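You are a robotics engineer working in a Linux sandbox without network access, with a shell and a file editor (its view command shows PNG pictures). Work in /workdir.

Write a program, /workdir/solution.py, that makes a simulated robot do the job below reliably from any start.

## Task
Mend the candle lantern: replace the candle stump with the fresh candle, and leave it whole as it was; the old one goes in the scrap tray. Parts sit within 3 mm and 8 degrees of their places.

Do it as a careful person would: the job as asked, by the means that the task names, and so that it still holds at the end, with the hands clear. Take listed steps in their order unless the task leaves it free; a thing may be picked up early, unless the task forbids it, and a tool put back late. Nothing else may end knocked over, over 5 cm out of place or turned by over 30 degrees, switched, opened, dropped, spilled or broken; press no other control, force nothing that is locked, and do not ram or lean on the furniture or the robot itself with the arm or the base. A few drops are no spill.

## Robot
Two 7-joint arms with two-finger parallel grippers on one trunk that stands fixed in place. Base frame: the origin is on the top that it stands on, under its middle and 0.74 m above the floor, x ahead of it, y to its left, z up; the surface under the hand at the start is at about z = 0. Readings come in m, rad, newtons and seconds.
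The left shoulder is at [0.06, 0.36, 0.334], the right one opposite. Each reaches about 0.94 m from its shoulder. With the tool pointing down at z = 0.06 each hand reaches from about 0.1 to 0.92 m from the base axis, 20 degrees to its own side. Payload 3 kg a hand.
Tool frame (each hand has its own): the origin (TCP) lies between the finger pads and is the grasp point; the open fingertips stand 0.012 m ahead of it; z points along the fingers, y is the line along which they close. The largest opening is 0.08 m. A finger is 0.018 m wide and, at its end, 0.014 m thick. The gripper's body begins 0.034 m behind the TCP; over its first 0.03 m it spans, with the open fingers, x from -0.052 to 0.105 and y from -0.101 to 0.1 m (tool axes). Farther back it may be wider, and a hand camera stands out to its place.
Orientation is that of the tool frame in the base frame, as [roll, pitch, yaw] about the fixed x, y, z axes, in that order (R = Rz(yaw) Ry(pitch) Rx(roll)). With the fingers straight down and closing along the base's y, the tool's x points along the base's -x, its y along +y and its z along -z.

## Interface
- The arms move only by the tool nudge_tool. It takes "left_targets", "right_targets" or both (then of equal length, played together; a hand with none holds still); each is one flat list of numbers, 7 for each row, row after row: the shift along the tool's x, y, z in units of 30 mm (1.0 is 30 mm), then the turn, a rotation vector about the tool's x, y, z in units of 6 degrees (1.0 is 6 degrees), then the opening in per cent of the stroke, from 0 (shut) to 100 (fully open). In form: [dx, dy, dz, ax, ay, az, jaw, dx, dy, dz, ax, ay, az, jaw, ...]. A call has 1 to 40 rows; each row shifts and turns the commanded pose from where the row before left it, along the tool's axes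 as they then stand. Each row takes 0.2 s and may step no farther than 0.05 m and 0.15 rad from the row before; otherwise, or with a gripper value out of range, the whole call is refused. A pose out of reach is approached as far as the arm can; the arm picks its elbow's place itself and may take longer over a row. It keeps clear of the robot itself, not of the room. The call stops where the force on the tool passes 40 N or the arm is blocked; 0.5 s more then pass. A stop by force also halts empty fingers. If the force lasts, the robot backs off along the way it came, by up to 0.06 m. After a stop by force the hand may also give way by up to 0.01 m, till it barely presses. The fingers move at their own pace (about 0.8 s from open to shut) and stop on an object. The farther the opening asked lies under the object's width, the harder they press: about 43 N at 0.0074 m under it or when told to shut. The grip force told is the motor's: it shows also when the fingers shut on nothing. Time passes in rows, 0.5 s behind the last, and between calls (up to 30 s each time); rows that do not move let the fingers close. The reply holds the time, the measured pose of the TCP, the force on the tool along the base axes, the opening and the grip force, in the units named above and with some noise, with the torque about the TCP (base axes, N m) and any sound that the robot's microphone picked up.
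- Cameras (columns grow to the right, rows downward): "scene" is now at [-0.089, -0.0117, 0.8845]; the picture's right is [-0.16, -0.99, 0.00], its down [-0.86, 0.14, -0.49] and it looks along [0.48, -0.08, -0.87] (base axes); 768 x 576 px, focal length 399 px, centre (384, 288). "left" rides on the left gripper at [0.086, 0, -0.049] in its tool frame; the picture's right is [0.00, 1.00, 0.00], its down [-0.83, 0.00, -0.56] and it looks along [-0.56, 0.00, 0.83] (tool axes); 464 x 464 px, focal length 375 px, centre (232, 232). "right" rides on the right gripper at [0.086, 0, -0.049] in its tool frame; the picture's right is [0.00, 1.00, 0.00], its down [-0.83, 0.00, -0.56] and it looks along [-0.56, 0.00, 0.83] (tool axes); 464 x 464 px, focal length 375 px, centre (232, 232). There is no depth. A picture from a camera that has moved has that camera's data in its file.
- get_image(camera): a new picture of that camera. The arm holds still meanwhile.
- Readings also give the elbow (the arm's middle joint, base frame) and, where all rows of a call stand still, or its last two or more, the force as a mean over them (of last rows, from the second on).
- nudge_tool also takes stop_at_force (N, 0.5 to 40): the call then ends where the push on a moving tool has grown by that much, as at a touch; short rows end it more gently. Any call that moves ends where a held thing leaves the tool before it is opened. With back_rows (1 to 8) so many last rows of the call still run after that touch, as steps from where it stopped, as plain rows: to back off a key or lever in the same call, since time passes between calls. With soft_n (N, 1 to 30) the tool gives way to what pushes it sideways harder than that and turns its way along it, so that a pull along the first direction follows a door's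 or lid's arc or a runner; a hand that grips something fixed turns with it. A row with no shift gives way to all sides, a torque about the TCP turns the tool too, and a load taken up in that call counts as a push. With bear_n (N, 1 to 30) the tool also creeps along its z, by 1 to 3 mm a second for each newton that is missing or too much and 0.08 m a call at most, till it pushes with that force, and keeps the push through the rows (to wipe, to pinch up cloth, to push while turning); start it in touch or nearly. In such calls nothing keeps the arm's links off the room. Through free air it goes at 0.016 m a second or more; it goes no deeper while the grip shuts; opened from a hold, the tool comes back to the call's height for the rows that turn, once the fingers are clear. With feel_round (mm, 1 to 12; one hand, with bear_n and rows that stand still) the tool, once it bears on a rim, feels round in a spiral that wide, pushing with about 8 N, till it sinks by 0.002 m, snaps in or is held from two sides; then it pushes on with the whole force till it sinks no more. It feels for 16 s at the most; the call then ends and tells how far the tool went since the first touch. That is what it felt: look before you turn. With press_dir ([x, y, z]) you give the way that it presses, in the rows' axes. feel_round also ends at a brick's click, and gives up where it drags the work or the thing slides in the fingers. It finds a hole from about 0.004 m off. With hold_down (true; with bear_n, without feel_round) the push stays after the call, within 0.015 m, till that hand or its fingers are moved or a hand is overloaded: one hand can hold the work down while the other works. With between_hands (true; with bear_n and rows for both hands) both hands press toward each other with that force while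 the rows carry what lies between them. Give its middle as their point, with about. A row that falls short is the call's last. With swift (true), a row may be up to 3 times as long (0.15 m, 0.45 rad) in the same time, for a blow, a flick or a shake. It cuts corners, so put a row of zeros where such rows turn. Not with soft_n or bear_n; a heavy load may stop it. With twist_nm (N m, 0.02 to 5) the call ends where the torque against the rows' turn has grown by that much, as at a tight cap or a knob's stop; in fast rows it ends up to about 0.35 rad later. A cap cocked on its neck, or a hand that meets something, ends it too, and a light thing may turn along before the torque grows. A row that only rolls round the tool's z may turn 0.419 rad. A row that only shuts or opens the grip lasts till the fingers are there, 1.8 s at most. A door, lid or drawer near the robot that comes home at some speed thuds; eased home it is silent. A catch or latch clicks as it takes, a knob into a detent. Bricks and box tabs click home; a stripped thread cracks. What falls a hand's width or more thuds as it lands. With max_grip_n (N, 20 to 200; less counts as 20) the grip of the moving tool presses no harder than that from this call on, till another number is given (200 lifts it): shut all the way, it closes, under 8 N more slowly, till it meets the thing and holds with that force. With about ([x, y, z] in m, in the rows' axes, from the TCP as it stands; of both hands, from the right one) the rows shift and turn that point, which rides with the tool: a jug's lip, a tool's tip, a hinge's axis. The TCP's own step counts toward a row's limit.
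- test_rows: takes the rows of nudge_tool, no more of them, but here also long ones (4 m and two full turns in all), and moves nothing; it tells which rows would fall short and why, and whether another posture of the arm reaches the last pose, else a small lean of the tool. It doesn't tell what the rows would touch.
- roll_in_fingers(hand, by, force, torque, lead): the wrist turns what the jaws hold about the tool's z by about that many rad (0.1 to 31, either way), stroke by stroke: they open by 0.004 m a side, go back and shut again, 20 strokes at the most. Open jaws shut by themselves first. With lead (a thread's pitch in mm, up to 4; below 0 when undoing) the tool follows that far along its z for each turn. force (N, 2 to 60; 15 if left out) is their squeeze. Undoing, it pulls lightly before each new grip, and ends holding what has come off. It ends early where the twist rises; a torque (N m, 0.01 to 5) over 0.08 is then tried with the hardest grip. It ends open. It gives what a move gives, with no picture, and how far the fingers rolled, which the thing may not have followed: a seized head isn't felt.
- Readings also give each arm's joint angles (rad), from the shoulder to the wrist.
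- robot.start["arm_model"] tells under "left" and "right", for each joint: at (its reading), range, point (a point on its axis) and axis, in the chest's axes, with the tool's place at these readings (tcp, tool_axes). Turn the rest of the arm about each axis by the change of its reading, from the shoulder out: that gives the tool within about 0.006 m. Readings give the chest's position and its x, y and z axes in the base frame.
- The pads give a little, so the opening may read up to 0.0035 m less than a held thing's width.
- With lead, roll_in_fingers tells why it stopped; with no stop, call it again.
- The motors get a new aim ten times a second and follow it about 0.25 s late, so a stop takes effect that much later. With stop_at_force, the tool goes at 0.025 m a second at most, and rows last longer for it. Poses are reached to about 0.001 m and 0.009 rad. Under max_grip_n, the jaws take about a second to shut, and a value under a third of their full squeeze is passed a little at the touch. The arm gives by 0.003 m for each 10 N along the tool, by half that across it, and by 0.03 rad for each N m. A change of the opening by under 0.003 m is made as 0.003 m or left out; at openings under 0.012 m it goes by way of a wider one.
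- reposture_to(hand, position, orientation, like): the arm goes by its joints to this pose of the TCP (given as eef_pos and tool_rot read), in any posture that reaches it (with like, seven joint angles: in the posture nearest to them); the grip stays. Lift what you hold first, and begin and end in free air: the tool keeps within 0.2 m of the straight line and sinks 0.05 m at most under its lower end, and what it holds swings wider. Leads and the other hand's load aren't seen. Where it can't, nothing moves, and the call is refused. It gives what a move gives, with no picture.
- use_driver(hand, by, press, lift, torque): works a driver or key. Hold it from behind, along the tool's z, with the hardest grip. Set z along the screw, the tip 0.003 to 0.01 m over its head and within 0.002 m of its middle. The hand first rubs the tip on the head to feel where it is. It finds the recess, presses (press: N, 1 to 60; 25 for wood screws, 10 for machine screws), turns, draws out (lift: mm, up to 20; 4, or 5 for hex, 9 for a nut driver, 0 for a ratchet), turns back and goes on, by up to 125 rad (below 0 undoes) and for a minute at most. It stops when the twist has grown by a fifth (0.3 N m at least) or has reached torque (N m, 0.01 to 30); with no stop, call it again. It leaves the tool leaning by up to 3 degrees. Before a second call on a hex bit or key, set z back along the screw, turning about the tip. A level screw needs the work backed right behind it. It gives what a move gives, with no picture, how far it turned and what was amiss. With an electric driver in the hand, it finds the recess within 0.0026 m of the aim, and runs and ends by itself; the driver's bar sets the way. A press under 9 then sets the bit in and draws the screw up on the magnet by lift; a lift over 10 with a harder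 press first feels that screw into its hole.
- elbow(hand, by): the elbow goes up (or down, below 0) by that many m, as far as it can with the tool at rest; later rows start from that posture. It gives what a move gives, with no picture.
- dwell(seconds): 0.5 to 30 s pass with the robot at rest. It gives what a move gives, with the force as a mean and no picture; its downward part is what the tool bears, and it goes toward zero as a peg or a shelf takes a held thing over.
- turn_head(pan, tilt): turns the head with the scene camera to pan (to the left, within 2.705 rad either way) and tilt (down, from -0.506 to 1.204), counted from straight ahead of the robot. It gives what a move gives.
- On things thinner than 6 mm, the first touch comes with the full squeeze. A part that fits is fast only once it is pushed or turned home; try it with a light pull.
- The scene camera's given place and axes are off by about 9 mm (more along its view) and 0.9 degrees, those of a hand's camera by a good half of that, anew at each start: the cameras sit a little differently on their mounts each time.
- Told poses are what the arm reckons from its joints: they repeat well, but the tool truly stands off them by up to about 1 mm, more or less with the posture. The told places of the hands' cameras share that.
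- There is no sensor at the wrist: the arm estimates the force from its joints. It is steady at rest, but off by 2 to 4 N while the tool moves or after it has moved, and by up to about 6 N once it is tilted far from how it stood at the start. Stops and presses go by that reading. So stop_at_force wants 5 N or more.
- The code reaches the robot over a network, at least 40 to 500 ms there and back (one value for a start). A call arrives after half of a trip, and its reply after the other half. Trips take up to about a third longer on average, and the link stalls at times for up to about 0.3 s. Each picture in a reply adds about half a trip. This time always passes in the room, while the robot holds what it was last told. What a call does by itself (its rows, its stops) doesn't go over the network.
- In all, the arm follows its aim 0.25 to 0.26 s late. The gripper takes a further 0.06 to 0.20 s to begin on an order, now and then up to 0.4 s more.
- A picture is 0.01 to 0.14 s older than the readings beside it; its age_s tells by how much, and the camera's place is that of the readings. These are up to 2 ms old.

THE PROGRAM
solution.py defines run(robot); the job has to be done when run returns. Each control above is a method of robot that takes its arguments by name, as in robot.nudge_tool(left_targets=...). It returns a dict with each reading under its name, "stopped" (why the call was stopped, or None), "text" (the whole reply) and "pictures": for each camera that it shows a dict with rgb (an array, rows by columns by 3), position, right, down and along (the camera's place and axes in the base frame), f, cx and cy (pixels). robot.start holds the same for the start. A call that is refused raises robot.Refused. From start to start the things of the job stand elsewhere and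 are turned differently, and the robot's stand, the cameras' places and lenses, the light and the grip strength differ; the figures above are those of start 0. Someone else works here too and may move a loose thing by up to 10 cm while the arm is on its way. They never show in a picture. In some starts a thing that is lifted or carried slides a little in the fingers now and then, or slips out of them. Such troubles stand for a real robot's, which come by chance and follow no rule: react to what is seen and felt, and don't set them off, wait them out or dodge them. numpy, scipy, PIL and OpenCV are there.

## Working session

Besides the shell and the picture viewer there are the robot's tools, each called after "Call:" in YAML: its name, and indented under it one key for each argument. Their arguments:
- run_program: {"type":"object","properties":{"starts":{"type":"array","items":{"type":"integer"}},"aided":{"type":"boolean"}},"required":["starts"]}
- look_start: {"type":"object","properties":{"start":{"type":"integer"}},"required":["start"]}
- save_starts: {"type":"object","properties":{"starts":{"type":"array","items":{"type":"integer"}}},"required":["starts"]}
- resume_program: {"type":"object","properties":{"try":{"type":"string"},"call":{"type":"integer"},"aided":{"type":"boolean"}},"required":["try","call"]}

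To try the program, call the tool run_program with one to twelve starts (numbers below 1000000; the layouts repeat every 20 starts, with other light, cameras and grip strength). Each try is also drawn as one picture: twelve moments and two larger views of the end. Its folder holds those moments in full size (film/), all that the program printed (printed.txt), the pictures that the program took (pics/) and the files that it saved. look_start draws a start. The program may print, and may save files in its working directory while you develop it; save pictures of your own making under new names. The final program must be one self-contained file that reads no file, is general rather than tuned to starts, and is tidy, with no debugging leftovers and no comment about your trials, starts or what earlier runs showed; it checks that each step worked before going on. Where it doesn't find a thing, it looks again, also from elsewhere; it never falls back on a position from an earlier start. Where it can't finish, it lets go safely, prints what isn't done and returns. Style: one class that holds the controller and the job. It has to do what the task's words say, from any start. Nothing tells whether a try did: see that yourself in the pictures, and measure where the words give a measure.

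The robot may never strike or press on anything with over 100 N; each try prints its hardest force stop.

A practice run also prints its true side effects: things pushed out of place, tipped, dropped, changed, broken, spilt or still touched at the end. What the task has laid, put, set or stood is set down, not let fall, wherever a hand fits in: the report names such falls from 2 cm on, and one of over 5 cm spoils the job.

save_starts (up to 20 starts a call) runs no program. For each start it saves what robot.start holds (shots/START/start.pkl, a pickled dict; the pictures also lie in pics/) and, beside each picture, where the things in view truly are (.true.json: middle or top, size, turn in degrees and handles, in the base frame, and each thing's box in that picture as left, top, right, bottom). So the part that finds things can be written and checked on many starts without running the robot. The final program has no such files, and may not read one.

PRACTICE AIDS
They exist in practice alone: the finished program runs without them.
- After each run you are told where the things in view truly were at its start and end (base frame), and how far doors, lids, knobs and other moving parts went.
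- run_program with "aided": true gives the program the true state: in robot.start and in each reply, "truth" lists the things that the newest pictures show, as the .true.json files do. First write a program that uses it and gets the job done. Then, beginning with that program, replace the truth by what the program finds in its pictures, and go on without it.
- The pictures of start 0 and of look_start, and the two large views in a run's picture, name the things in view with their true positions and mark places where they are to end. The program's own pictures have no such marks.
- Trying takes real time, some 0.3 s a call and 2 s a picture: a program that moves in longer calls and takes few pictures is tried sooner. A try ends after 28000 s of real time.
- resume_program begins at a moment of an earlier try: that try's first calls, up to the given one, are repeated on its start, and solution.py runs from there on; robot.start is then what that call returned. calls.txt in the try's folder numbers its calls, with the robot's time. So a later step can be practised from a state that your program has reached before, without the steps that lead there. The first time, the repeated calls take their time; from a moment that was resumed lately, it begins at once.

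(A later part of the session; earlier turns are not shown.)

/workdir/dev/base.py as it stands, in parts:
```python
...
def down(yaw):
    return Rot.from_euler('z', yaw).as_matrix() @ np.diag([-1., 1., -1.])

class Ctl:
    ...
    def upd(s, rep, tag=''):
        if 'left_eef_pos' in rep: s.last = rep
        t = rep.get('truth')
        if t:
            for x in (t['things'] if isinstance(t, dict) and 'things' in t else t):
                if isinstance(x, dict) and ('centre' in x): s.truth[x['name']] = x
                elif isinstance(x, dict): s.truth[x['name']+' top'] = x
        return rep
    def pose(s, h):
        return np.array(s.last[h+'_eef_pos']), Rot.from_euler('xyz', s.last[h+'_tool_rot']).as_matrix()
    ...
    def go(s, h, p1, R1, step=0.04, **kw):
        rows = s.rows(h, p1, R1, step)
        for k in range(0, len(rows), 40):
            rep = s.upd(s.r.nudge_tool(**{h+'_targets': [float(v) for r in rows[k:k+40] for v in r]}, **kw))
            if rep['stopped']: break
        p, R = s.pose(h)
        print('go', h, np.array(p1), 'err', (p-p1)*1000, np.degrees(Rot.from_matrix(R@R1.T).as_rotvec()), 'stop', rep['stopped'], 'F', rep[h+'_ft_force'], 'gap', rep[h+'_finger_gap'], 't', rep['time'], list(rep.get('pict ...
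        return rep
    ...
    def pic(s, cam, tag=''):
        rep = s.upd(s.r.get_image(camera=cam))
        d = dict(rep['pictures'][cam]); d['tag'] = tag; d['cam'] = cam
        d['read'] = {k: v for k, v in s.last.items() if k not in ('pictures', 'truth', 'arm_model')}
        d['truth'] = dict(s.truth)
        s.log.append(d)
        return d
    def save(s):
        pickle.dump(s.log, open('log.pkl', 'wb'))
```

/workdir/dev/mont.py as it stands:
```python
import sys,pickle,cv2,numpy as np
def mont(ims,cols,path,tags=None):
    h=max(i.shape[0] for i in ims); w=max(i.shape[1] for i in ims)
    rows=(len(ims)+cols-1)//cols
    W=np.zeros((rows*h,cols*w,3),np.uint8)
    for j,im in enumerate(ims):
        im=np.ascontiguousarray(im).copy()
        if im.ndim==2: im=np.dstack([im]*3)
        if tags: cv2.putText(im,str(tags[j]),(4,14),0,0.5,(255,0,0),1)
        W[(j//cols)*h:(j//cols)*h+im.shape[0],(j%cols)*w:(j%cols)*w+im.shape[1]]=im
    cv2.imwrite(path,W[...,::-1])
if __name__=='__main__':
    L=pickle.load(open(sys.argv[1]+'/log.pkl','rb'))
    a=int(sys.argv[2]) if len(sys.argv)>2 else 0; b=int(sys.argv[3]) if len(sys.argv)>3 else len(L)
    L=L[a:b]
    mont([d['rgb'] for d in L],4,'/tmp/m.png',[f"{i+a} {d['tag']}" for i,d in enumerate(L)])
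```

View /tmp/m.png

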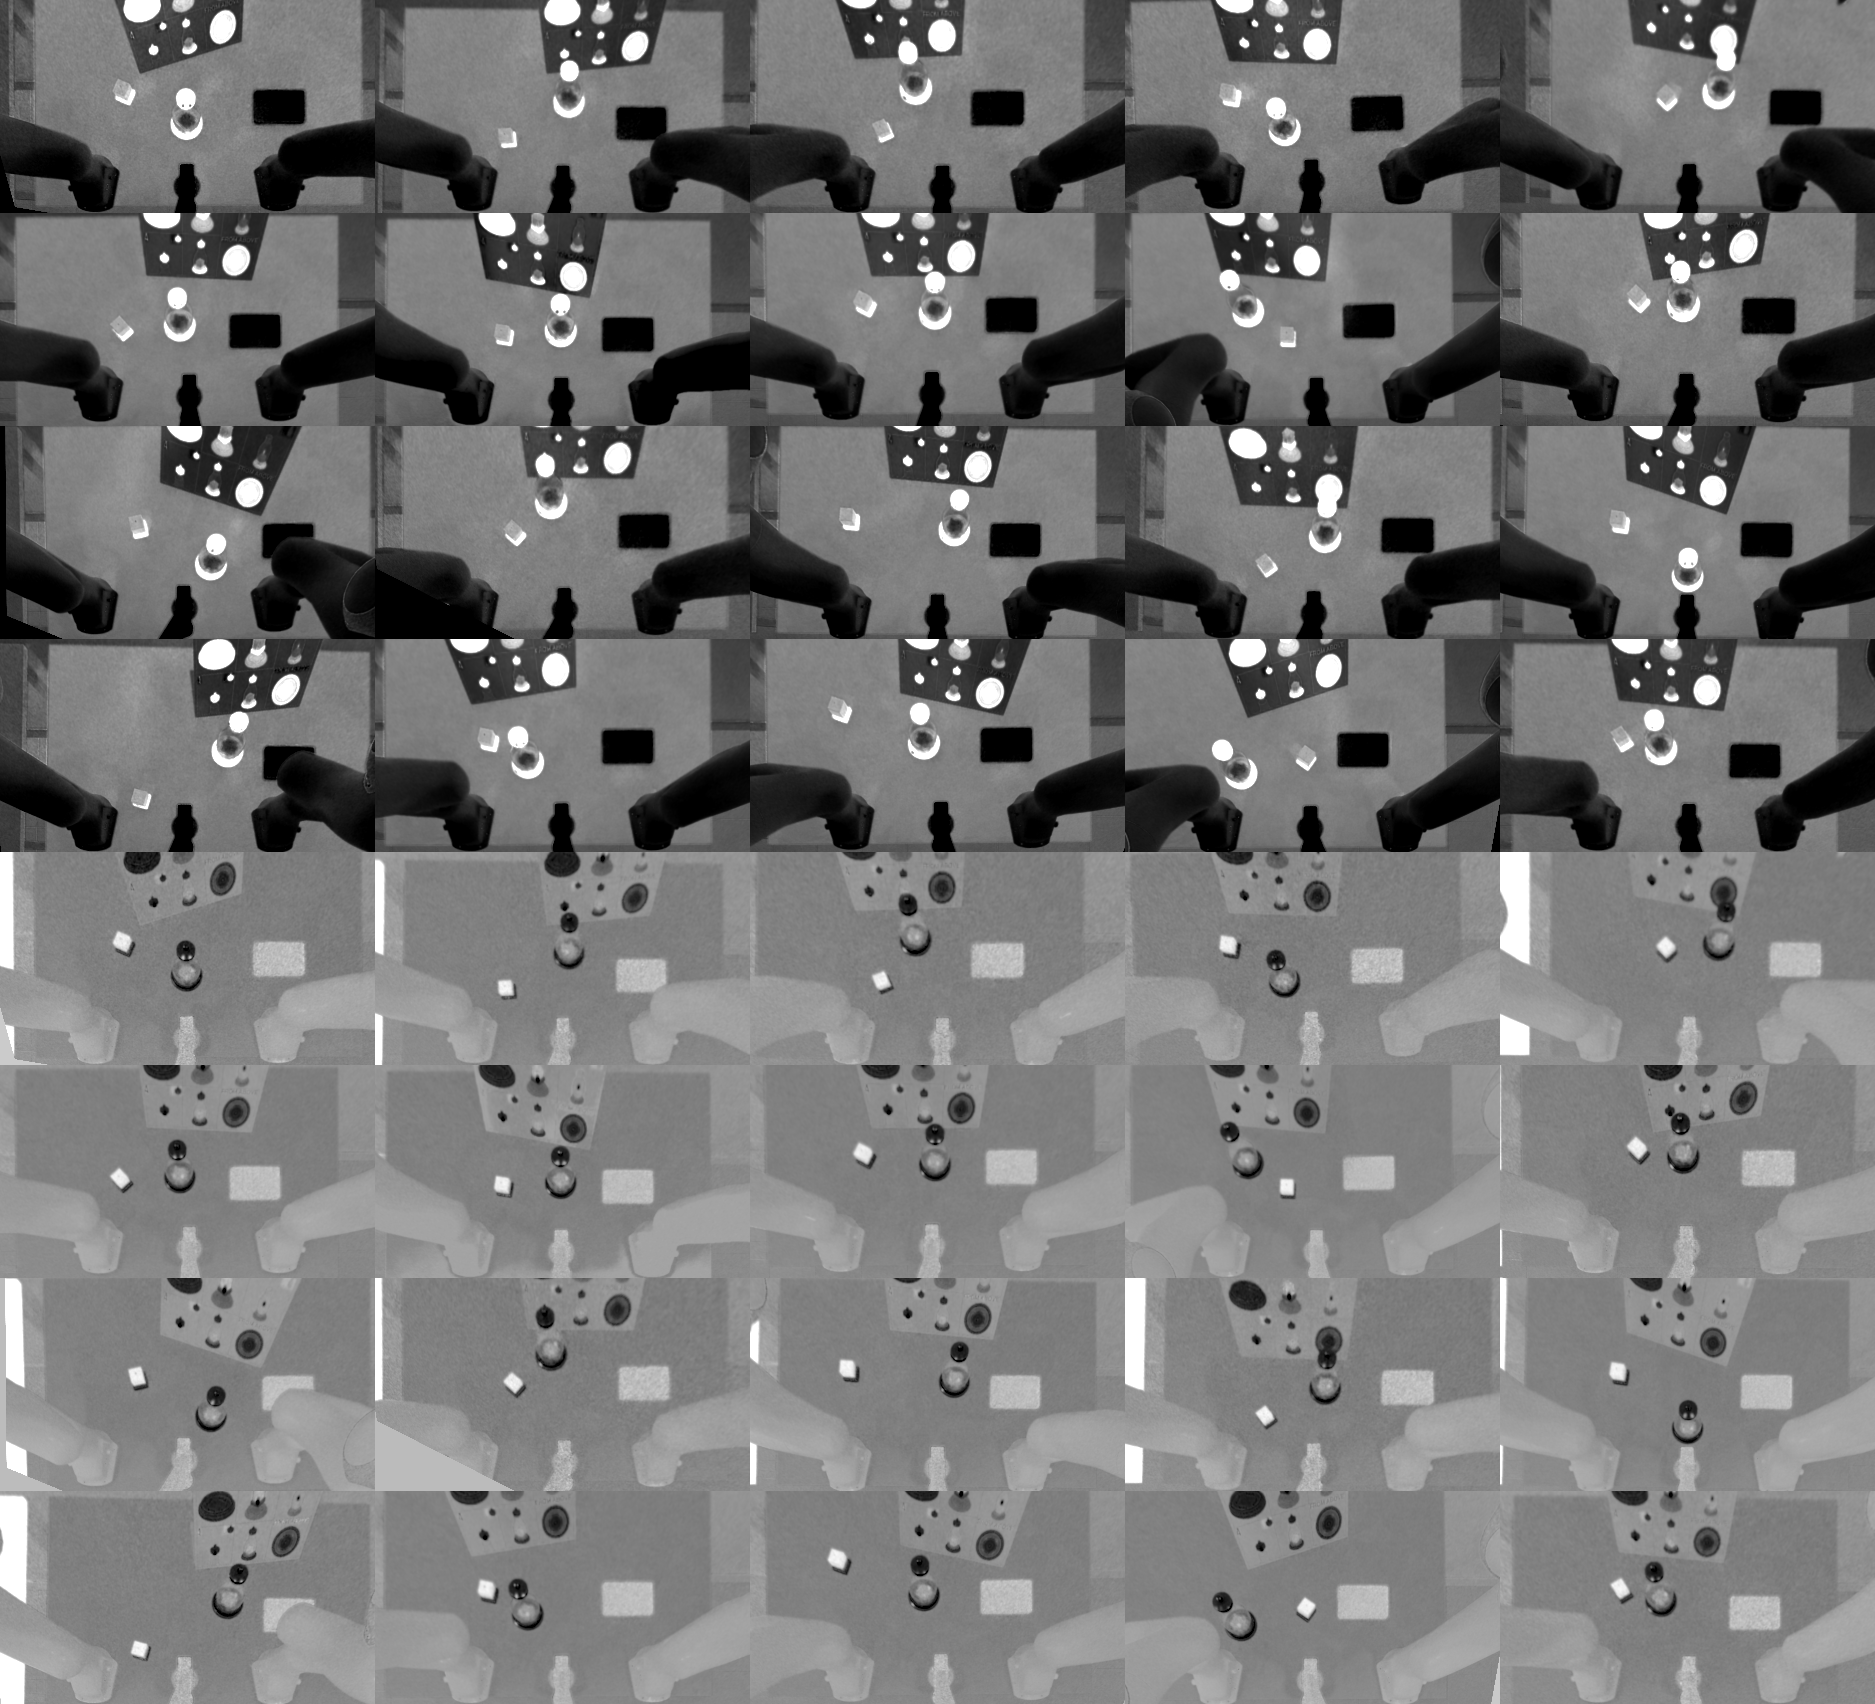

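```bash
cd /workdir; sed -n 20,36p runs/003_start0/calls.txt; python3 -c "
import pickle,numpy as np
from scipy.spatial.transform import Rotation as Rot
for d in pickle.load(open('/workdir/runs/003_start0/log.pkl','rb'))[:18]:
    R=Rot.from_euler('xyz',d['read']['left_tool_rot']).as_matrix(); p=np.array(d['read']['left_eef_pos'])
    print(d['tag'], d['age_s'], p, (R.T@(d['position']-p)*1000).round(1), (R.T@d['along']).round(4))
"
cat > dev/e3.py <<'EOF'
def run(robot):
    c = Ctl(robot)
    S = {'left': np.array([0.06, 0.36]), 'right': np.array([0.06, -0.36])}
    def rep(h, p, yaw):
        d = np.array(p[:2]) - S[h]; th = np.arctan2(d[1], d[0]); sg = 1 if h == 'right' else -1
        t0 = c.last['time']
        try:
            r = c.upd(robot.reposture_to(hand=h, position=[float(v) for v in p], orientation=[float(v) for v in Rot.from_matrix(down(yaw)).as_euler('xyz')], like=[sg*th, 0.2, 0, 2.2, 0, 0.8, sg*(th-yaw)]))
        except robot.Refused as e:
            print('refused', h, p, e); return
        pp, R = c.pose(h)
        print('rep', h, p, 'dt', round(r['time']-t0, 1), 'err', (pp-p)*1000, np.degrees(Rot.from_matrix(R@down(yaw).T).as_rotvec()), r[h+'_joint angles'], r['stopped'])
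        return r
    def q(h): print('      q', c.last[h+'_joint angles'], c.last[h+'_elbow'])
    r = rep('right', [0.47, -0.65, 0.42], -0.6); print(r['text'])
    rep('left', [0.47, 0.65, 0.42], 0.6)
    r = robot.turn_head(pan=0.0, tilt=1.1); print(r.keys(), r['pictures'].keys())
    c.pic('scene', 'rest')
    h = 'left'
    rep(h, [0.251, 0.001, 0.30], -1.0)
    rep(h, [0.31, -0.35, 0.30], -1.4)
    c.go(h, [0.31, -0.35, 0.06], down(-1.4)); q(h)
    for k in range(3):
        r = c.upd(robot.dwell(seconds=0.5)); print('dwell', r['left_eef_pos'], r['time'])
    c.go(h, [0.31, -0.35, 0.30], down(-1.4)); q(h)
    for k in range(2):
        r = c.upd(robot.nudge_tool(left_targets=[0,0,0,0,0,0,100])); print('zero', r['left_eef_pos'], r['time'])
    rep(h, [0.25, 0.10, 0.30], -1.0)
    rep(h, [0.37, 0.36, 0.30], 0)
    c.go(h, [0.37, 0.36, 0.17], down(0)); q(h)
    c.go(h, [0.37, 0.36, 0.04], down(0)); q(h)
    c.go(h, [0.37, 0.36, 0.12], down(0)); q(h)
    for k in range(8):
        r = c.upd(robot.nudge_tool(left_targets=[0.01,0,0,0,0,0,100])); print('0.3mm', r['left_eef_pos'], r['left_tool_rot'], r['time'])
    c.go(h, [0.37, 0.36, 0.30], down(0)); q(h)
    rep('left', [0.47, 0.65, 0.42], 0.6)
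    h = 'right'
    rep(h, [0.11, 0.17, 0.30], 1.2)
    c.go(h, [0.11, 0.17, 0.04], down(1.2)); q(h); c.pic('scene', 'near')
    c.go(h, [0.11, 0.17, 0.30], down(1.2)); q(h)
    rep(h, [0.14, 0.0, 0.30], 1.3)
    rep(h, [0.14, 0.0, 0.30], 0.0)
    rep(h, [0.14, 0.0, 0.30], 2.6)
    rep(h, [0.37, -0.30, 0.30], 0.2)
    c.go(h, [0.37, -0.30, 0.17], down(0.2)); q(h)
    c.go(h, [0.34, -0.30, 0.06], down(0.2)); q(h)
    c.go(h, [0.31, -0.32, 0.06], down(0.2)); q(h)
    c.go(h, [0.37, -0.30, 0.3], down(0.2)); q(h)
    c.save()
EOF
cat dev/base.py dev/e3.py > solution.py
```

```text
20 24.2 s nudge_tool
21 24.6 s get_image
22 26.8 s nudge_tool
23 27.1 s get_image
24 28.8 s nudge_tool
25 29.2 s get_image
26 31.4 s nudge_tool
27 31.8 s get_image
28 33.5 s nudge_tool
29 35.3 s nudge_tool
30 35.7 s get_image
31 37.3 s nudge_tool
32 38.8 s nudge_tool
33 39.2 s get_image
34 41.4 s nudge_tool
35 41.8 s get_image
36 43.4 s nudge_tool
lantern 0.038 [0.2504 0.0012 0.2991] [ 86.2   1.6 -48.7] [-0.5613  0.0023  0.8277]
cap open 0.029 [0.2518 0.0015 0.2278] [ 86.4   0.3 -48.6] [-0.5622  0.0015  0.827 ]
cap held 0.042 [0.2514 0.0007 0.2301] [ 85.9   0.7 -48.9] [-5.610e-01  4.000e-04  8.278e-01]
cap up 0.033 [0.2518 0.0018 0.2681] [ 86.3   0.6 -48.4] [-0.5612  0.0009  0.8277]
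cap low 0.043 [ 0.2014 -0.1304  0.0602] [ 87.    0.7 -48.2] [-0.5616  0.0017  0.8274]
cap down 0.029 [ 0.2009 -0.13    0.0471] [ 86.1   0.7 -48.7] [-5.603e-01  3.000e-04  8.283e-01]
cap parked 0.028 [ 0.1997 -0.1294  0.1007] [ 86.    0.7 -48.3] [-0.5604  0.0035  0.8283]
chimney 0.029 [0.2511 0.0009 0.2593] [ 85.9   0.1 -49.2] [-0.5577  0.0053  0.83  ]
chim open 0.019 [0.2504 0.0015 0.1752] [ 86.3   0.7 -49.1] [-0.5626  0.0011  0.8268]
chim held 0.031 [0.2502 0.0013 0.1755] [ 86.2   0.7 -48.9] [-0.5616  0.002   0.8274]
chim up 0.021 [0.2512 0.001  0.27  ] [ 86.1   0.7 -48.4] [-0.5623  0.0017  0.827 ]
chim carried 0.033 [ 0.3973 -0.1583  0.2693] [ 86.4   0.7 -48.5] [-0.5606  0.0016  0.8281]
chim down 0.034 [ 0.3999 -0.1597  0.1595] [ 86.    0.4 -48.8] [-0.5606  0.0021  0.8281]
chim parked 0.046 [ 0.3996 -0.16    0.2274] [ 86.3   0.6 -48.7] [-0.561   0.0024  0.8278]
stump high 0.025 [0.2512 0.0012 0.2389] [ 85.4   1.  -49.4] [-0.5574  0.0019  0.8302]
stump 0.028 [0.2506 0.0011 0.1214] [ 86.4   0.7 -48.4] [-5.626e-01  5.000e-04  8.267e-01]
stump 0.039 [0.251  0.0006 0.1196] [ 86.5   0.1 -48.7] [-0.5605  0.0025  0.8281]
stump 0.04 [0.2512 0.0015 0.0905] [ 86.1   0.6 -48.9] [-5.611e-01  2.000e-04  8.277e-01]
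```

Call:
run_program:
  starts: [0]
  aided: true

```text
start 0: the program ran to its end; ended at 84 s after 40 calls; force stops 1, the hardest at 40 N; side effects: none; picture: runs/004_start0/film.png
truly, at the start (base frame, m): lantern foot middle [0.251, 0.001, 0.013], turned -43.0 degrees; fresh candle middle [0.362, 0.239, 0.032], turned 156.0 degrees; glass chimney middle [0.251, 0.001, 0.104], turned -43.0 degrees; smoke cap middle [0.251, 0.001, 0.209], turned -43.0 degrees; candle stump middle [0.251, 0.001, 0.045], turned -43.0 degrees; scrap tray top [0.31, -0.36, 0.004], turned -90.0 degrees; leaflet middle [0.604, 0.012, 0.133], turned -72.0 degrees
truly, at the end (base frame, m): lantern foot middle [0.25, 0.004, 0.013], turned -45.0 degrees; fresh candle middle [0.362, 0.239, 0.032], turned 156.0 degrees; glass chimney middle [0.25, 0.004, 0.104], turned -47.0 degrees; smoke cap middle [0.25, 0.004, 0.209], turned -96.0 degrees; candle stump middle [0.25, 0.003, 0.045], turned -44.0 degrees; scrap tray top [0.31, -0.36, 0.004], turned -90.0 degrees; scrap tray middle [0.31, -0.36, 0.013], turned -90.0 degrees; leaflet middle [0.604, 0.012, 0.133], turned -72.0 degrees
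 -0.002, 3.138] 45.5
0.3mm [0.368, 0.3599, 0.1194] [3.14, -0.002, 3.138] 46.6
0.3mm [0.368, 0.3599, 0.1194] [3.14, -0.002, 3.138] 47.7
go left [0.37 0.36 0.3 ] err [-0.4  0.5  0.9] [ 0.0911 -0.0575 -0.2058] stop None F [-0.5, -0.9, 0.8] gap 0.08 t 49.5 []
      q [-0.01, -0.749, 0.01, 2.826, 0.005, 1.065, -0.009] [-0.0952, 0.3579, 0.6221]
rep left [0.47, 0.65, 0.42] dt 2.4 err [0.3 0.6 0.1] [ 0.1164 -0.1287  0.034 ] [-0.639, -0.187, 0.021, 2.053, 0.005, 1.272, -0.019] None
refused right [0.11, 0.17, 0.3] it found no way there; nothing moved
go right [0.11 0.17 0.04] err [  69.3 -164.9   73.6] [ -1.1952  -0.1846 -20.6428] stop stopped in row 22 (right hand): the force on the tool passed its limit at 40 N (the readings are from after the stop); the commanded pose is now the measured one F [-0.4, -2.2, 1.2] gap 0.08 t 59.0 []
      q [2.417, 0.007, -1.159, 2.766, 0.002, 0.393, 0.417] [0.084, -0.2799, 0.65]
go right [0.11 0.17 0.3 ] err [ 2.8 -4.2 -4.3] [-0.1913  0.2964 -0.4249] stop None F [0.5, 1.9, 0.9] gap 0.08 t 62.6 []
      q [2.445, -0.028, -0.972, 2.185, -0.023, 0.976, 0.295] [0.075, -0.284, 0.6511]
rep right [0.14, 0.0, 0.3] dt 2.9 err [-0.3 -0.4  0.1] [0.1654 0.1677 0.0342] [1.319, -0.522, 0.03, 2.674, 0.021, 0.988, 0.035] None
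rep right [0.14, 0.0, 0.3] dt 2.8 err [ 0.4 -0.3 -0.2] [-0.0232 -0.1719  0.0912] [1.304, -0.522, 0.047, 2.674, 0.024, 0.988, 1.33] None
rep right [0.14, 0.0, 0.3] dt 4.5 err [ 0.5 -0.4 -0.6] [-0.0782  0.0471 -0.0806] [1.339, -0.518, 0.012, 2.672, 0.007, 0.99, -1.255] None
rep right [0.37, -0.3, 0.3] dt 3.0 err [ 0.6 -0.1  0. ] [0.0665 0.1305 0.1485] [0.192, -0.717, -0.002, 2.808, 0.0, 1.052, -0.012] None
go right [ 0.37 -0.3   0.17] err [-0.2 -0.1  0.1] [-0.0895 -0.0179 -0.2525] stop None F [-0.2, 1.7, 2.4] gap 0.08 t 77.4 []
      q [0.187, -0.403, 0.005, 2.978, 0.002, 0.565, -0.003] [0.0129, -0.3689, 0.657]
go right [ 0.34 -0.3   0.06] err [ 0.3  0.2 -0.4] [-0.0666 -0.1305  0.0339] stop None F [-0.1, 2.2, 0.7] gap 0.08 t 80.8 []
      q [-1.182, -0.627, 1.826, 2.899, 1.482, 0.604, -0.963] [0.0571, -0.1428, 0.578]
go right [ 0.31 -0.32  0.06] err [ 0.2 -0.4  0.1] [ 0.0232 -0.2292  0.2631] stop None F [2.2, 3.4, -0.1] gap 0.08 t 81.9 []
      q [-1.108, -0.583, 1.772, 2.991, 1.545, 0.567, -1.04] [0.049, -0.1563, 0.589]
go right [ 0.37 -0.3   0.3 ] err [ 0.6 -1.2 -0.1] [-0.0117  0.2314 -0.2526] stop None F [0.1, 0.8, -0.5] gap 0.08 t 84.2 []
      q [-0.733, -1.051, 0.838, 2.752, 0.724, 1.333, -0.632] [-0.083, -0.149, 0.5391]
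```

```bash
cd /workdir; cut -c1-240 runs/004_start0/printed.txt | head -70; python3 dev/mont.py runs/004_start0
```

```text
rep right [0.47, -0.65, 0.42] dt 3.0 err [0.9 0.5 0. ] [ 0.17   -0.1161  0.0806] [-0.637, -0.183, 0.019, 2.049, 0.007, 1.276, -0.019] None
time: 3.0
left_eef_pos: [0.5325, 0.162, 0.4266]
left_tool_rot: [-3.142, 0.001, 3.14]
left_ft_force: [0.0, 0.0, 0.0]
left_ft_torque: [0.03, 0.02, 0.01]
left_finger_gap: 0.08
left_grip_force: 0.1
left_joint angles: [0.295, -0.157, 0.094, 2.004, 0.014, 1.293, 0.382]
left_elbow: [0.0882, 0.3429, 0.6591]
right_eef_pos: [0.4709, -0.6495, 0.42]
right_tool_rot: [3.138, 0.0, 2.543]
right_ft_force: [0.1, 2.6, 0.1]
right_ft_torque: [-0.16, 0.11, 0.0]
right_finger_gap: 0.08
right_grip_force: 0.1
right_joint angles: [-0.637, -0.183, 0.019, 2.049, 0.007, 1.276, -0.019]
right_elbow: [0.0802, -0.3731, 0.6601]
chest position: [0.0, 0.0001, 0.3339]
chest axes: [[1.0, 0.0, 0.0], [0.0, 1.0, 0.0], [0.0, 0.0, 1.0]]
head pan, tilt: [-0.164, 1.061]
rep left [0.47, 0.65, 0.42] dt 2.6 err [-0.3  0.8 -0.4] [0.0752 0.0516 0.1485] [-0.625, -0.185, 0.009, 2.053, 0.0, 1.274, -0.016] None
dict_keys(['stopped', 'text', 'time', 'left_eef_pos', 'left_tool_rot', 'left_ft_force', 'left_ft_torque', 'left_finger_gap', 'left_grip_force', 'left_joint angles', 'left_elbow', 'right_eef_pos', 'right_tool_rot', 'right_ft_force', 'right_f
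rep left [0.251, 0.001, 0.3] dt 5.9 err [-0.5  0.2 -0.2] [ 0.1732 -0.2696  0.0233] [1.073, -0.391, 0.01, 2.567, -0.002, 0.965, 0.084] None
rep left [0.31, -0.35, 0.3] dt 3.4 err [ 0.2 -0.3 -0.4] [0.1071 0.053  0.0807] [1.236, 0.733, -0.005, 1.065, 0.003, 1.344, -0.168] None
go left [ 0.31 -0.35  0.06] err [ 0.6 -0.4  0.6] [0.1071 0.053  0.0807] stop None F [1.1, -0.4, 0.9] gap 0.08 t 18.1 []
      q [0.838, 1.115, 0.611, 1.194, -0.648, 1.023, 0.113] [0.235, 0.0952, 0.412]
dwell [0.3103, -0.3502, 0.0605] 19.5
dwell [0.3103, -0.3502, 0.0605] 21.0
dwell [0.3103, -0.3502, 0.0605] 22.4
go left [ 0.31 -0.35  0.3 ] err [-0.9  1.4  0. ] [-0.1733 -0.0064  0.1379] stop None F [0.7, -0.4, -0.3] gap 0.08 t 24.4 []
      q [0.812, 0.836, 0.731, 1.075, -0.527, 1.4, 0.051] [0.2099, 0.1218, 0.5002]
zero [0.309, -0.3488, 0.3001] 25.5
zero [0.309, -0.3488, 0.3001] 26.6
rep left [0.25, 0.1, 0.3] dt 3.9 err [-0.1  0.4 -0.4] [ 0.0163  0.1869 -0.0911] [0.922, -0.695, 0.017, 2.796, 0.016, 1.042, -0.075] None
rep left [0.37, 0.36, 0.3] dt 2.5 err [0.2 0.3 0.4] [-0.034   0.0001 -0.2058] [0.002, -0.744, -0.003, 2.824, -0.002, 1.061, -0.002] None
go left [0.37 0.36 0.17] err [-0.5 -0.1 -0.5] [ 0.0916 -0.1143  0.3205] stop None F [0.0, -0.1, 1.3] gap 0.08 t 34.7 []
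      q [0.002, -0.424, 0.0, 2.998, -0.003, 0.564, 0.009] [0.005, 0.36, 0.6561]
go left [0.37 0.36 0.04] err [ 0.3 -0.3  0.3] [-0.0233 -0.      0.034 ] stop None F [-0.6, -1.2, 2.7] gap 0.08 t 36.4 []
      q [0.0, 0.178, -0.003, 2.957, -0.016, 0.009, 0.014] [0.1969, 0.36, 0.6309]
go left [0.37 0.36 0.12] err [ 0.5 -0.5 -0.5] [-0.0231  0.1146 -0.2058] stop None F [-0.1, -1.6, 0.8] gap 0.08 t 38.4 []
      q [-0.012, -0.208, 0.016, 3.005, 0.007, 0.346, -0.007] [0.0759, 0.3588, 0.6597]
0.3mm [0.37, 0.3599, 0.1194] [3.142, -0.002, 3.138] 40.2
0.3mm [0.3701, 0.3598, 0.1194] [3.14, -0.002, 3.138] 41.3
0.3mm [0.3689, 0.3602, 0.1192] [3.14, -0.002, 3.138] 42.4
0.3mm [0.369, 0.3602, 0.1193] [3.14, -0.002, 3.138] 43.4
0.3mm [0.369, 0.3602, 0.1193] [3.14, -0.002, 3.138] 44.5
0.3mm [0.369, 0.3602, 0.1193] [3.14, -0.002, 3.138] 45.5
0.3mm [0.368, 0.3599, 0.1194] [3.14, -0.002, 3.138] 46.6
0.3mm [0.368, 0.3599, 0.1194] [3.14, -0.002, 3.138] 47.7
go left [0.37 0.36 0.3 ] err [-0.4  0.5  0.9] [ 0.0911 -0.0575 -0.2058] stop None F [-0.5, -0.9, 0.8] gap 0.08 t 49.5 []
      q [-0.01, -0.749, 0.01, 2.826, 0.005, 1.065, -0.009] [-0.0952, 0.3579, 0.6221]
rep left [0.47, 0.65, 0.42] dt 2.4 err [0.3 0.6 0.1] [ 0.1164 -0.1287  0.034 ] [-0.639, -0.187, 0.021, 2.053, 0.005, 1.272, -0.019] None
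refused right [0.11, 0.17, 0.3] it found no way there; nothing moved
go right [0.11 0.17 0.04] err [  69.3 -164.9   73.6] [ -1.1952  -0.1846 -20.6428] stop stopped in row 22 (right hand): the force on the tool passed its limit at 40 N (the readings are from after the stop); the commanded pose is now the meas
      q [2.417, 0.007, -1.159, 2.766, 0.002, 0.393, 0.417] [0.084, -0.2799, 0.65]
go right [0.11 0.17 0.3 ] err [ 2.8 -4.2 -4.3] [-0.1913  0.2964 -0.4249] stop None F [0.5, 1.9, 0.9] gap 0.08 t 62.6 []
      q [2.445, -0.028, -0.972, 2.185, -0.023, 0.976, 0.295] [0.075, -0.284, 0.6511]
rep right [0.14, 0.0, 0.3] dt 2.9 err [-0.3 -0.4  0.1] [0.1654 0.1677 0.0342] [1.319, -0.522, 0.03, 2.674, 0.021, 0.988, 0.035] None
rep right [0.14, 0.0, 0.3] dt 2.8 err [ 0.4 -0.3 -0.2] [-0.0232 -0.1719  0.0912] [1.304, -0.522, 0.047, 2.674, 0.024, 0.988, 1.33] None
rep right [0.14, 0.0, 0.3] dt 4.5 err [ 0.5 -0.4 -0.6] [-0.0782  0.0471 -0.0806] [1.339, -0.518, 0.012, 2.672, 0.007, 0.99, -1.255] None
rep right [0.37, -0.3, 0.3] dt 3.0 err [ 0.6 -0.1  0. ] [0.0665 0.1305 0.1485] [0.192, -0.717, -0.002, 2.808, 0.0, 1.052, -0.012] None
go right [ 0.37 -0.3   0.17] err [-0.2 -0.1  0.1] [-0.0895 -0.0179 -0.2525] stop None F [-0.2, 1.7, 2.4] gap 0.08 t 77.4 []
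      q [0.187, -0.403, 0.005, 2.978, 0.002, 0.565, -0.003] [0.0129, -0.3689, 0.657]
go right [ 0.34 -0.3   0.06] err [ 0.3  0.2 -0.4] [-0.0666 -0.1305  0.0339] stop None F [-0.1, 2.2, 0.7] gap 0.08 t 80.8 []
      q [-1.182, -0.627, 1.826, 2.899, 1.482, 0.604, -0.963] [0.0571, -0.1428, 0.578]
go right [ 0.31 -0.32  0.06] err [ 0.2 -0.4  0.1] [ 0.0232 -0.2292  0.2631] stop None F [2.2, 3.4, -0.1] gap 0.08 t 81.9 []
      q [-1.108, -0.583, 1.772, 2.991, 1.545, 0.567, -1.04] [0.049, -0.1563, 0.589]
go right [ 0.37 -0.3   0.3 ] err [ 0.6 -1.2 -0.1] [-0.0117  0.2314 -0.2526] stop None F [0.1, 0.8, -0.5] gap 0.08 t 84.2 []
      q [-0.733, -1.051, 0.838, 2.752, 0.724, 1.333, -0.632] [-0.083, -0.149, 0.5391]
```

View /workdir/runs/004_start0/film.png

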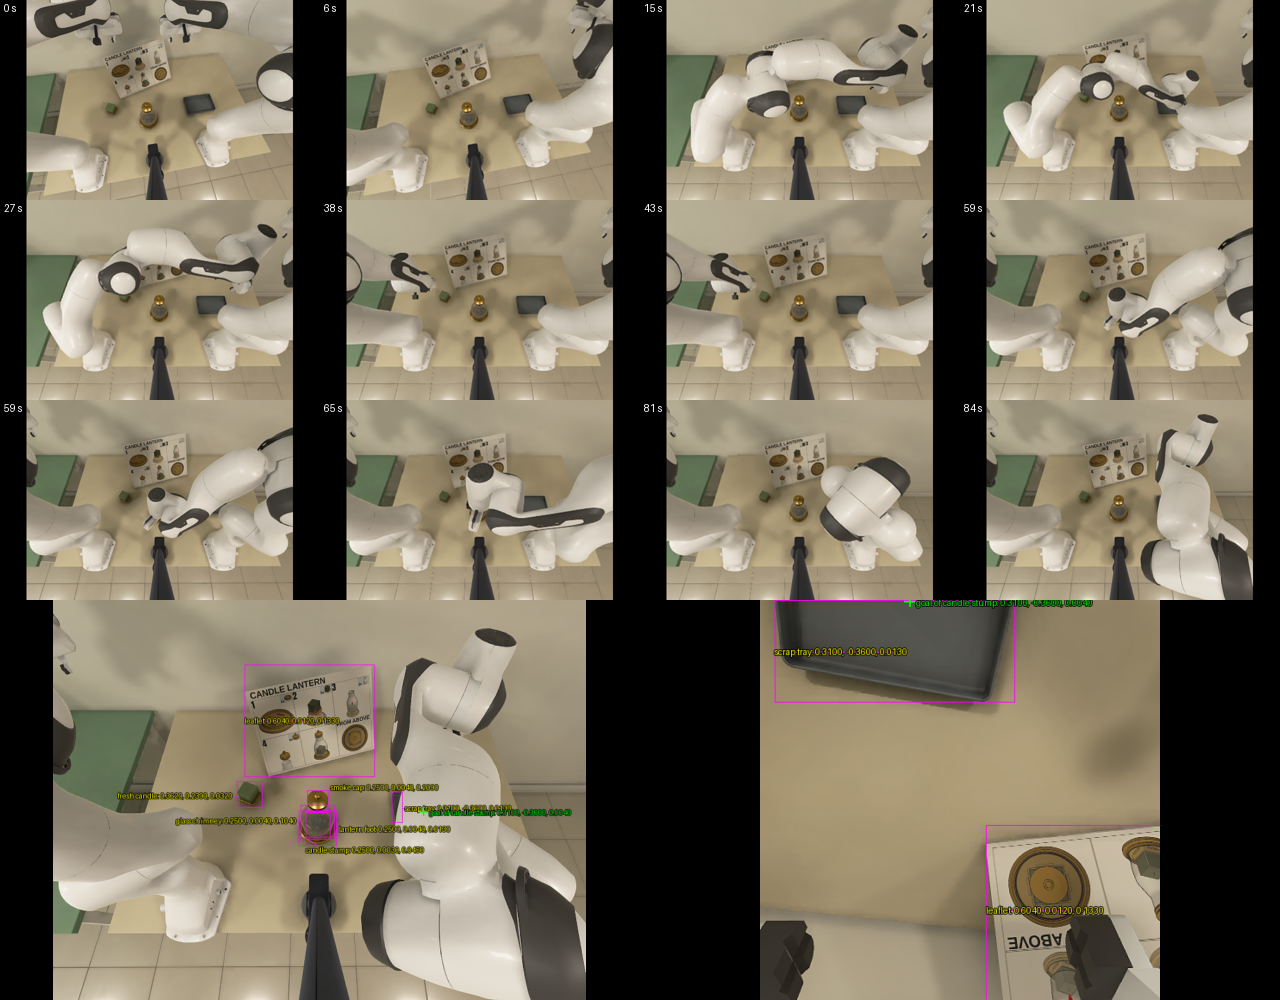

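View /tmp/m.png

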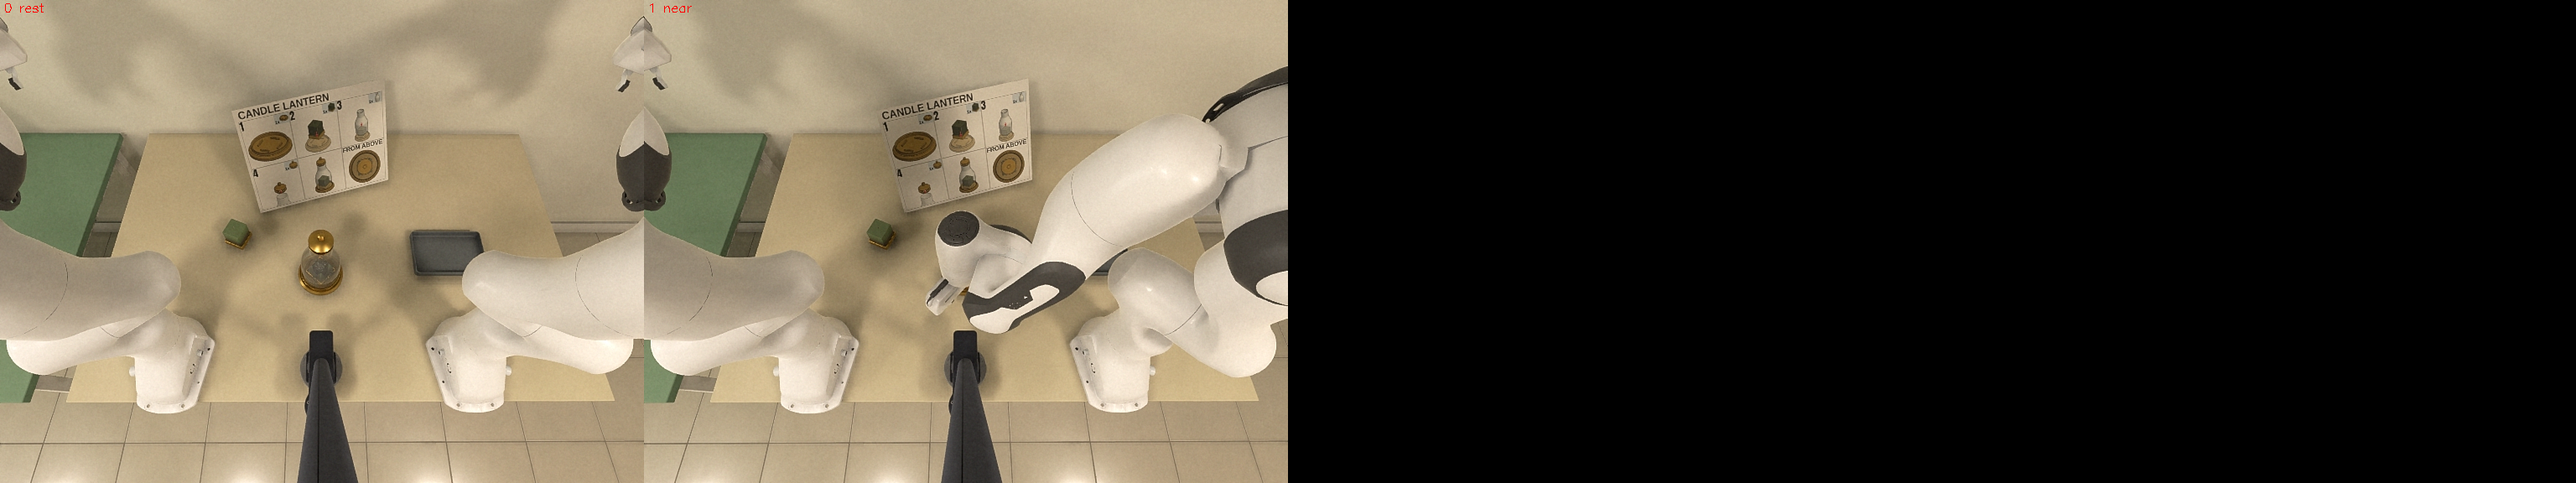

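```bash
cd /workdir; cat > dev/geo.py <<'EOF'
import sys; sys.path.insert(0,'dev')
import pickle,cv2,numpy as np
from scipy.spatial.transform import Rotation as Rot
from scipy.optimize import least_squares
from scipy.ndimage import map_coordinates
from mont import mont
np.set_printoptions(precision=4, suppress=True, linewidth=200)
L2=pickle.load(open('runs/002_start0/log.pkl','rb')); L3=pickle.load(open('runs/003_start0/log.pkl','rb'))
def chans(d,s=0.7):
    a=cv2.GaussianBlur(d['rgb'].astype(np.float32),(0,0),s)+8
    l=np.log(a); return np.stack([(l[...,0]+l[...,1])/2-l[...,2],l[...,1]-l[...,0],l.mean(-1)],-1)
def cam(d,c):
    R=np.stack([d['right'],d['down'],d['along']],1)
    return d['position']+R@c[:3], R@Rot.from_rotvec(c[3:]).as_matrix()
def proj(d,c,P):
    C,R=cam(d,c); q=(P-C)@R
    return 231.5+375.4*q[...,:2]/q[...,2:]
def brass_pts(d,box=None):
    a=d['rgb'].astype(np.float32); a=cv2.GaussianBlur(a,(0,0),0.7)
    y=np.log((a[...,0]+a[...,1])/2+8)-np.log(a[...,2]+8)
    y=cv2.resize(y-np.median(y),None,fx=4,fy=4,interpolation=cv2.INTER_LINEAR)
    cs,_=cv2.findContours((y>0.3).astype(np.uint8),cv2.RETR_EXTERNAL,cv2.CHAIN_APPROX_NONE)
    return [(c[::8,0]+0.5)/4-0.5 for c in cs if len(c)>300]
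def margin(d,c,uv,o,prof):
    C,R=cam(d,c); ray=np.c_[(uv-231.5)/375.4,np.ones(len(uv))]@R.T
    prof=np.array(prof)
    xy=C[:2]+ray[:,None,:2]*((prof[:,1]-C[2])/ray[:,2:])[...,None]
    return (np.linalg.norm(xy-o,axis=-1)-prof[:,0]).min(1)
if __name__=='__main__':
    obs=[]
    for i in (14,15,16,17,18,24,25):
        d=L3[i]; pts=np.vstack(brass_pts(d)); pts=pts[(pts[:,1]<355)]
        c0=np.array([0.006,-0.007,-0.003,0,0.003,0.004])
        m=margin(d,c0,pts,np.array([0.251,0.001]),[(0.062,0),(0.062,0.008),(0.052,0.025)])
        obs.append((d,pts[abs(m)<0.008],0))
    for i in (6,7,14,24):
        d=L3[i]; pts=np.vstack(brass_pts(d)); pts=pts[(pts[:,1]<355)]
        m=margin(d,c0,pts,np.array([0.201,-0.129]),[(0.029,0.008),(0.029,0.022)])
        obs.append((d,pts[abs(m)<0.006],1))
    for d in L2[1:5]+[L3[0],L3[1]]:
        pts=np.vstack(brass_pts(d)); pts=pts[(pts[:,1]<355)]
        m=margin(d,c0,pts,np.array([0.251,0.001]),[(0.029,0.191),(0.029,0.205)])
        obs.append((d,pts[abs(m)<0.005],2))
    def res(x):
        c=x[:6]; out=[]
        for d,pts,k in obs:
            if k==0: out.append(margin(d,c,pts,x[6:8],[(x[10],0),(x[10],x[11]),(x[12],0.025)]))
            elif k==1: out.append(margin(d,c,pts,x[8:10],[(x[13],0.008),(x[13],x[15]),(x[14],x[16]),(x[14],x[17])]))
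            else: out.append(margin(d,c,pts,x[6:8],[(x[13],0.191),(x[13],0.183+x[15]),(x[14],0.183+x[16]),(x[14],0.183+x[17])]))
        return np.concatenate(out)*1000
    x0=np.r_[c0,0.251,0.001,0.201,-0.129,0.062,0.008,0.052,0.029,0.029,0.011,0.021,0.023]
    r=least_squares(res,x0,loss='soft_l1',f_scale=0.5,x_scale=0.01)
    r=least_squares(res,r.x,loss='cauchy',f_scale=0.2,x_scale=0.01)
    print(r.x, np.median(abs(r.fun)))
    k=0
    for d,pts,kk in obs:
        e=r.fun[k:k+len(pts)]; k+=len(pts); print(d['tag'],kk,len(pts),np.percentile(e,[10,50,90]))
    np.save('dev/cal0.npy',r.x[:6])
EOF
python3 dev/geo.py
```

```text
[ 0.0046 -0.0043 -0.0074 -0.0009  0.0026  0.0041  0.251   0.001   0.2015 -0.129   0.0612  0.0117  0.0527  0.0288  0.029   0.0087  0.0225  0.0225] 0.24283433961995796
stump high 0 234 [-0.2934  0.1207  0.5019]
stump 0 338 [-0.5618 -0.03    0.652 ]
stump 0 329 [-0.5707 -0.096   0.6193]
stump 0 367 [-0.6159 -0.0964  0.6465]
stump open 0 330 [-0.8839 -0.037   0.7445]
foot 0 229 [-0.2974  0.1362  0.6077]
foot 0 356 [-0.7693  0.0049  0.4462]
cap parked 1 189 [-0.2001  0.0285  0.545 ]
chimney 1 97 [-1.0695 -0.2007  0.1349]
stump high 1 105 [-0.7803 -0.0992  0.1971]
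foot 1 102 [-0.69   -0.0756  0.164 ]
b 2 150 [-0.4705 -0.0232  0.2792]
c 2 190 [-0.2661  0.0549  1.2552]
d 2 179 [-0.2951  0.0337  0.5699]
e 2 52 [-0.3467 -0.1374  0.1712]
lantern 2 175 [-0.2586 -0.035   0.2828]
cap open 2 160 [-0.1185  0.1462  0.3967]
```

```bash
cd /workdir; cat > dev/hough.py <<'EOF'
from geo import *
import matplotlib; matplotlib.use('Agg'); import matplotlib.pyplot as plt
c=np.load('dev/cal0.npy')
def hough(views,rs,zs,square=False):
    H=np.zeros((len(zs),len(rs)))
    for d,o,yaw in views:
        a=cv2.GaussianBlur(np.log(d['rgb'].astype(np.float32)+20),(0,0),0.6)
        gx=cv2.Sobel(a,cv2.CV_32F,1,0)/8; gy=cv2.Sobel(a,cv2.CV_32F,0,1)/8
        if square:
            t=np.linspace(-square,square,20); U=[];T=[]
            for k in range(4):
                n=np.array([np.cos(yaw+k*np.pi/2),np.sin(yaw+k*np.pi/2),0]); tt=np.array([-n[1],n[0],0])
                U.append(n+t[:,None]*tt); T.append(np.tile(tt,(20,1)))
            U=np.vstack(U);T=np.vstack(T)
        else:
            an=np.linspace(0,2*np.pi,120,endpoint=False); U=np.c_[np.cos(an),np.sin(an),0*an]; T=np.c_[-np.sin(an),np.cos(an),0*an]
        for i,z in enumerate(zs):
            P=np.array(o)+rs[:,None,None]*U+[0,0,z]
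            uv=proj(d,c,P); t=proj(d,c,P+T*1e-4)-uv; t/=np.linalg.norm(t,axis=-1,keepdims=True)
            uv=uv.astype(np.float32)
            g=np.linalg.norm(cv2.remap(gx,uv[...,0],uv[...,1],1)*t[...,1:]-cv2.remap(gy,uv[...,0],uv[...,1],1)*t[...,:1],axis=-1)
            H[i]+=np.sqrt(g).mean(1)
    return H
def show(ax,H,rs,zs,title):
    ax.imshow(H,origin='lower',extent=[rs[0]*1e3,rs[-1]*1e3,zs[0]*1e3,zs[-1]*1e3],cmap='magma'); ax.set_title(title); ax.minorticks_on()
if __name__=='__main__':
    fig,ax=plt.subplots(2,3,figsize=(20,14))
    F=[0.251,0.001,0]; F2=[0.3045,-0.0445,0]
    rs=np.arange(0.04,0.068,0.0002); zs=np.arange(-0.003,0.032,0.0002)
    show(ax[0,0],hough([(L3[i],F,0) for i in (14,15,16,17,18,20,24,25)]+[(L2[5],F,0),(L2[4],F,0),(L3[35],[0.307,-0.047,0],0)],rs,zs),rs,zs,'foot')
    rs=np.arange(0.022,0.040,0.0002); zs=np.arange(0.008,0.032,0.0002)
    show(ax[0,1],hough([(L3[i],F,np.radians(-43)) for i in (20,24,25)]+[(L3[35],[0.307,-0.047,0],np.radians(-40))],rs,zs,0.4),rs,zs,'ribs')
    rs=np.arange(0.0,0.034,0.0002); zs=np.arange(0.178,0.24,0.0002)
    show(ax[0,2],hough([(d,F,0) for d in L2[1:6]+L3[:2]],rs,zs),rs,zs,'cap')
    rs=np.arange(0.02,0.034,0.0002); zs=np.arange(-0.003,0.07,0.0002)
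    show(ax[1,0],hough([(d,[0.362,0.239,0],np.radians(156)) for d in L2[7:10]+L3[28:30]],rs,zs,0.85),rs,zs,'candle')
    rs=np.arange(0.02,0.034,0.0002); zs=np.arange(0.012,0.05,0.0002)
    show(ax[1,1],hough([(L3[i],F,np.radians(-43)) for i in (14,15,16,17,18)],rs,zs,0.85),rs,zs,'stump')
    rs=np.arange(0.015,0.06,0.0003); zs=np.arange(-0.005,0.18,0.0003)
    show(ax[1,2],hough([(L3[i],[0.4008,-0.16,0],0) for i in (12,13,14,24)]+[(d,[0.251,0.001,0.016],0) for d in (L3[7],L3[8],L2[5],L2[4])],rs,zs),rs,zs,'glass')
    plt.tight_layout(); plt.savefig('/tmp/m.png',dpi=90)
EOF
python3 dev/hough.py
```

```text
Traceback (most recent call last):
  File "/workdir/dev/hough.py", line 2, in <module>
    import matplotlib; matplotlib.use('Agg'); import matplotlib.pyplot as plt
    ^^^^^^^^^^^^^^^^^
ModuleNotFoundError: No module named 'matplotlib'
```

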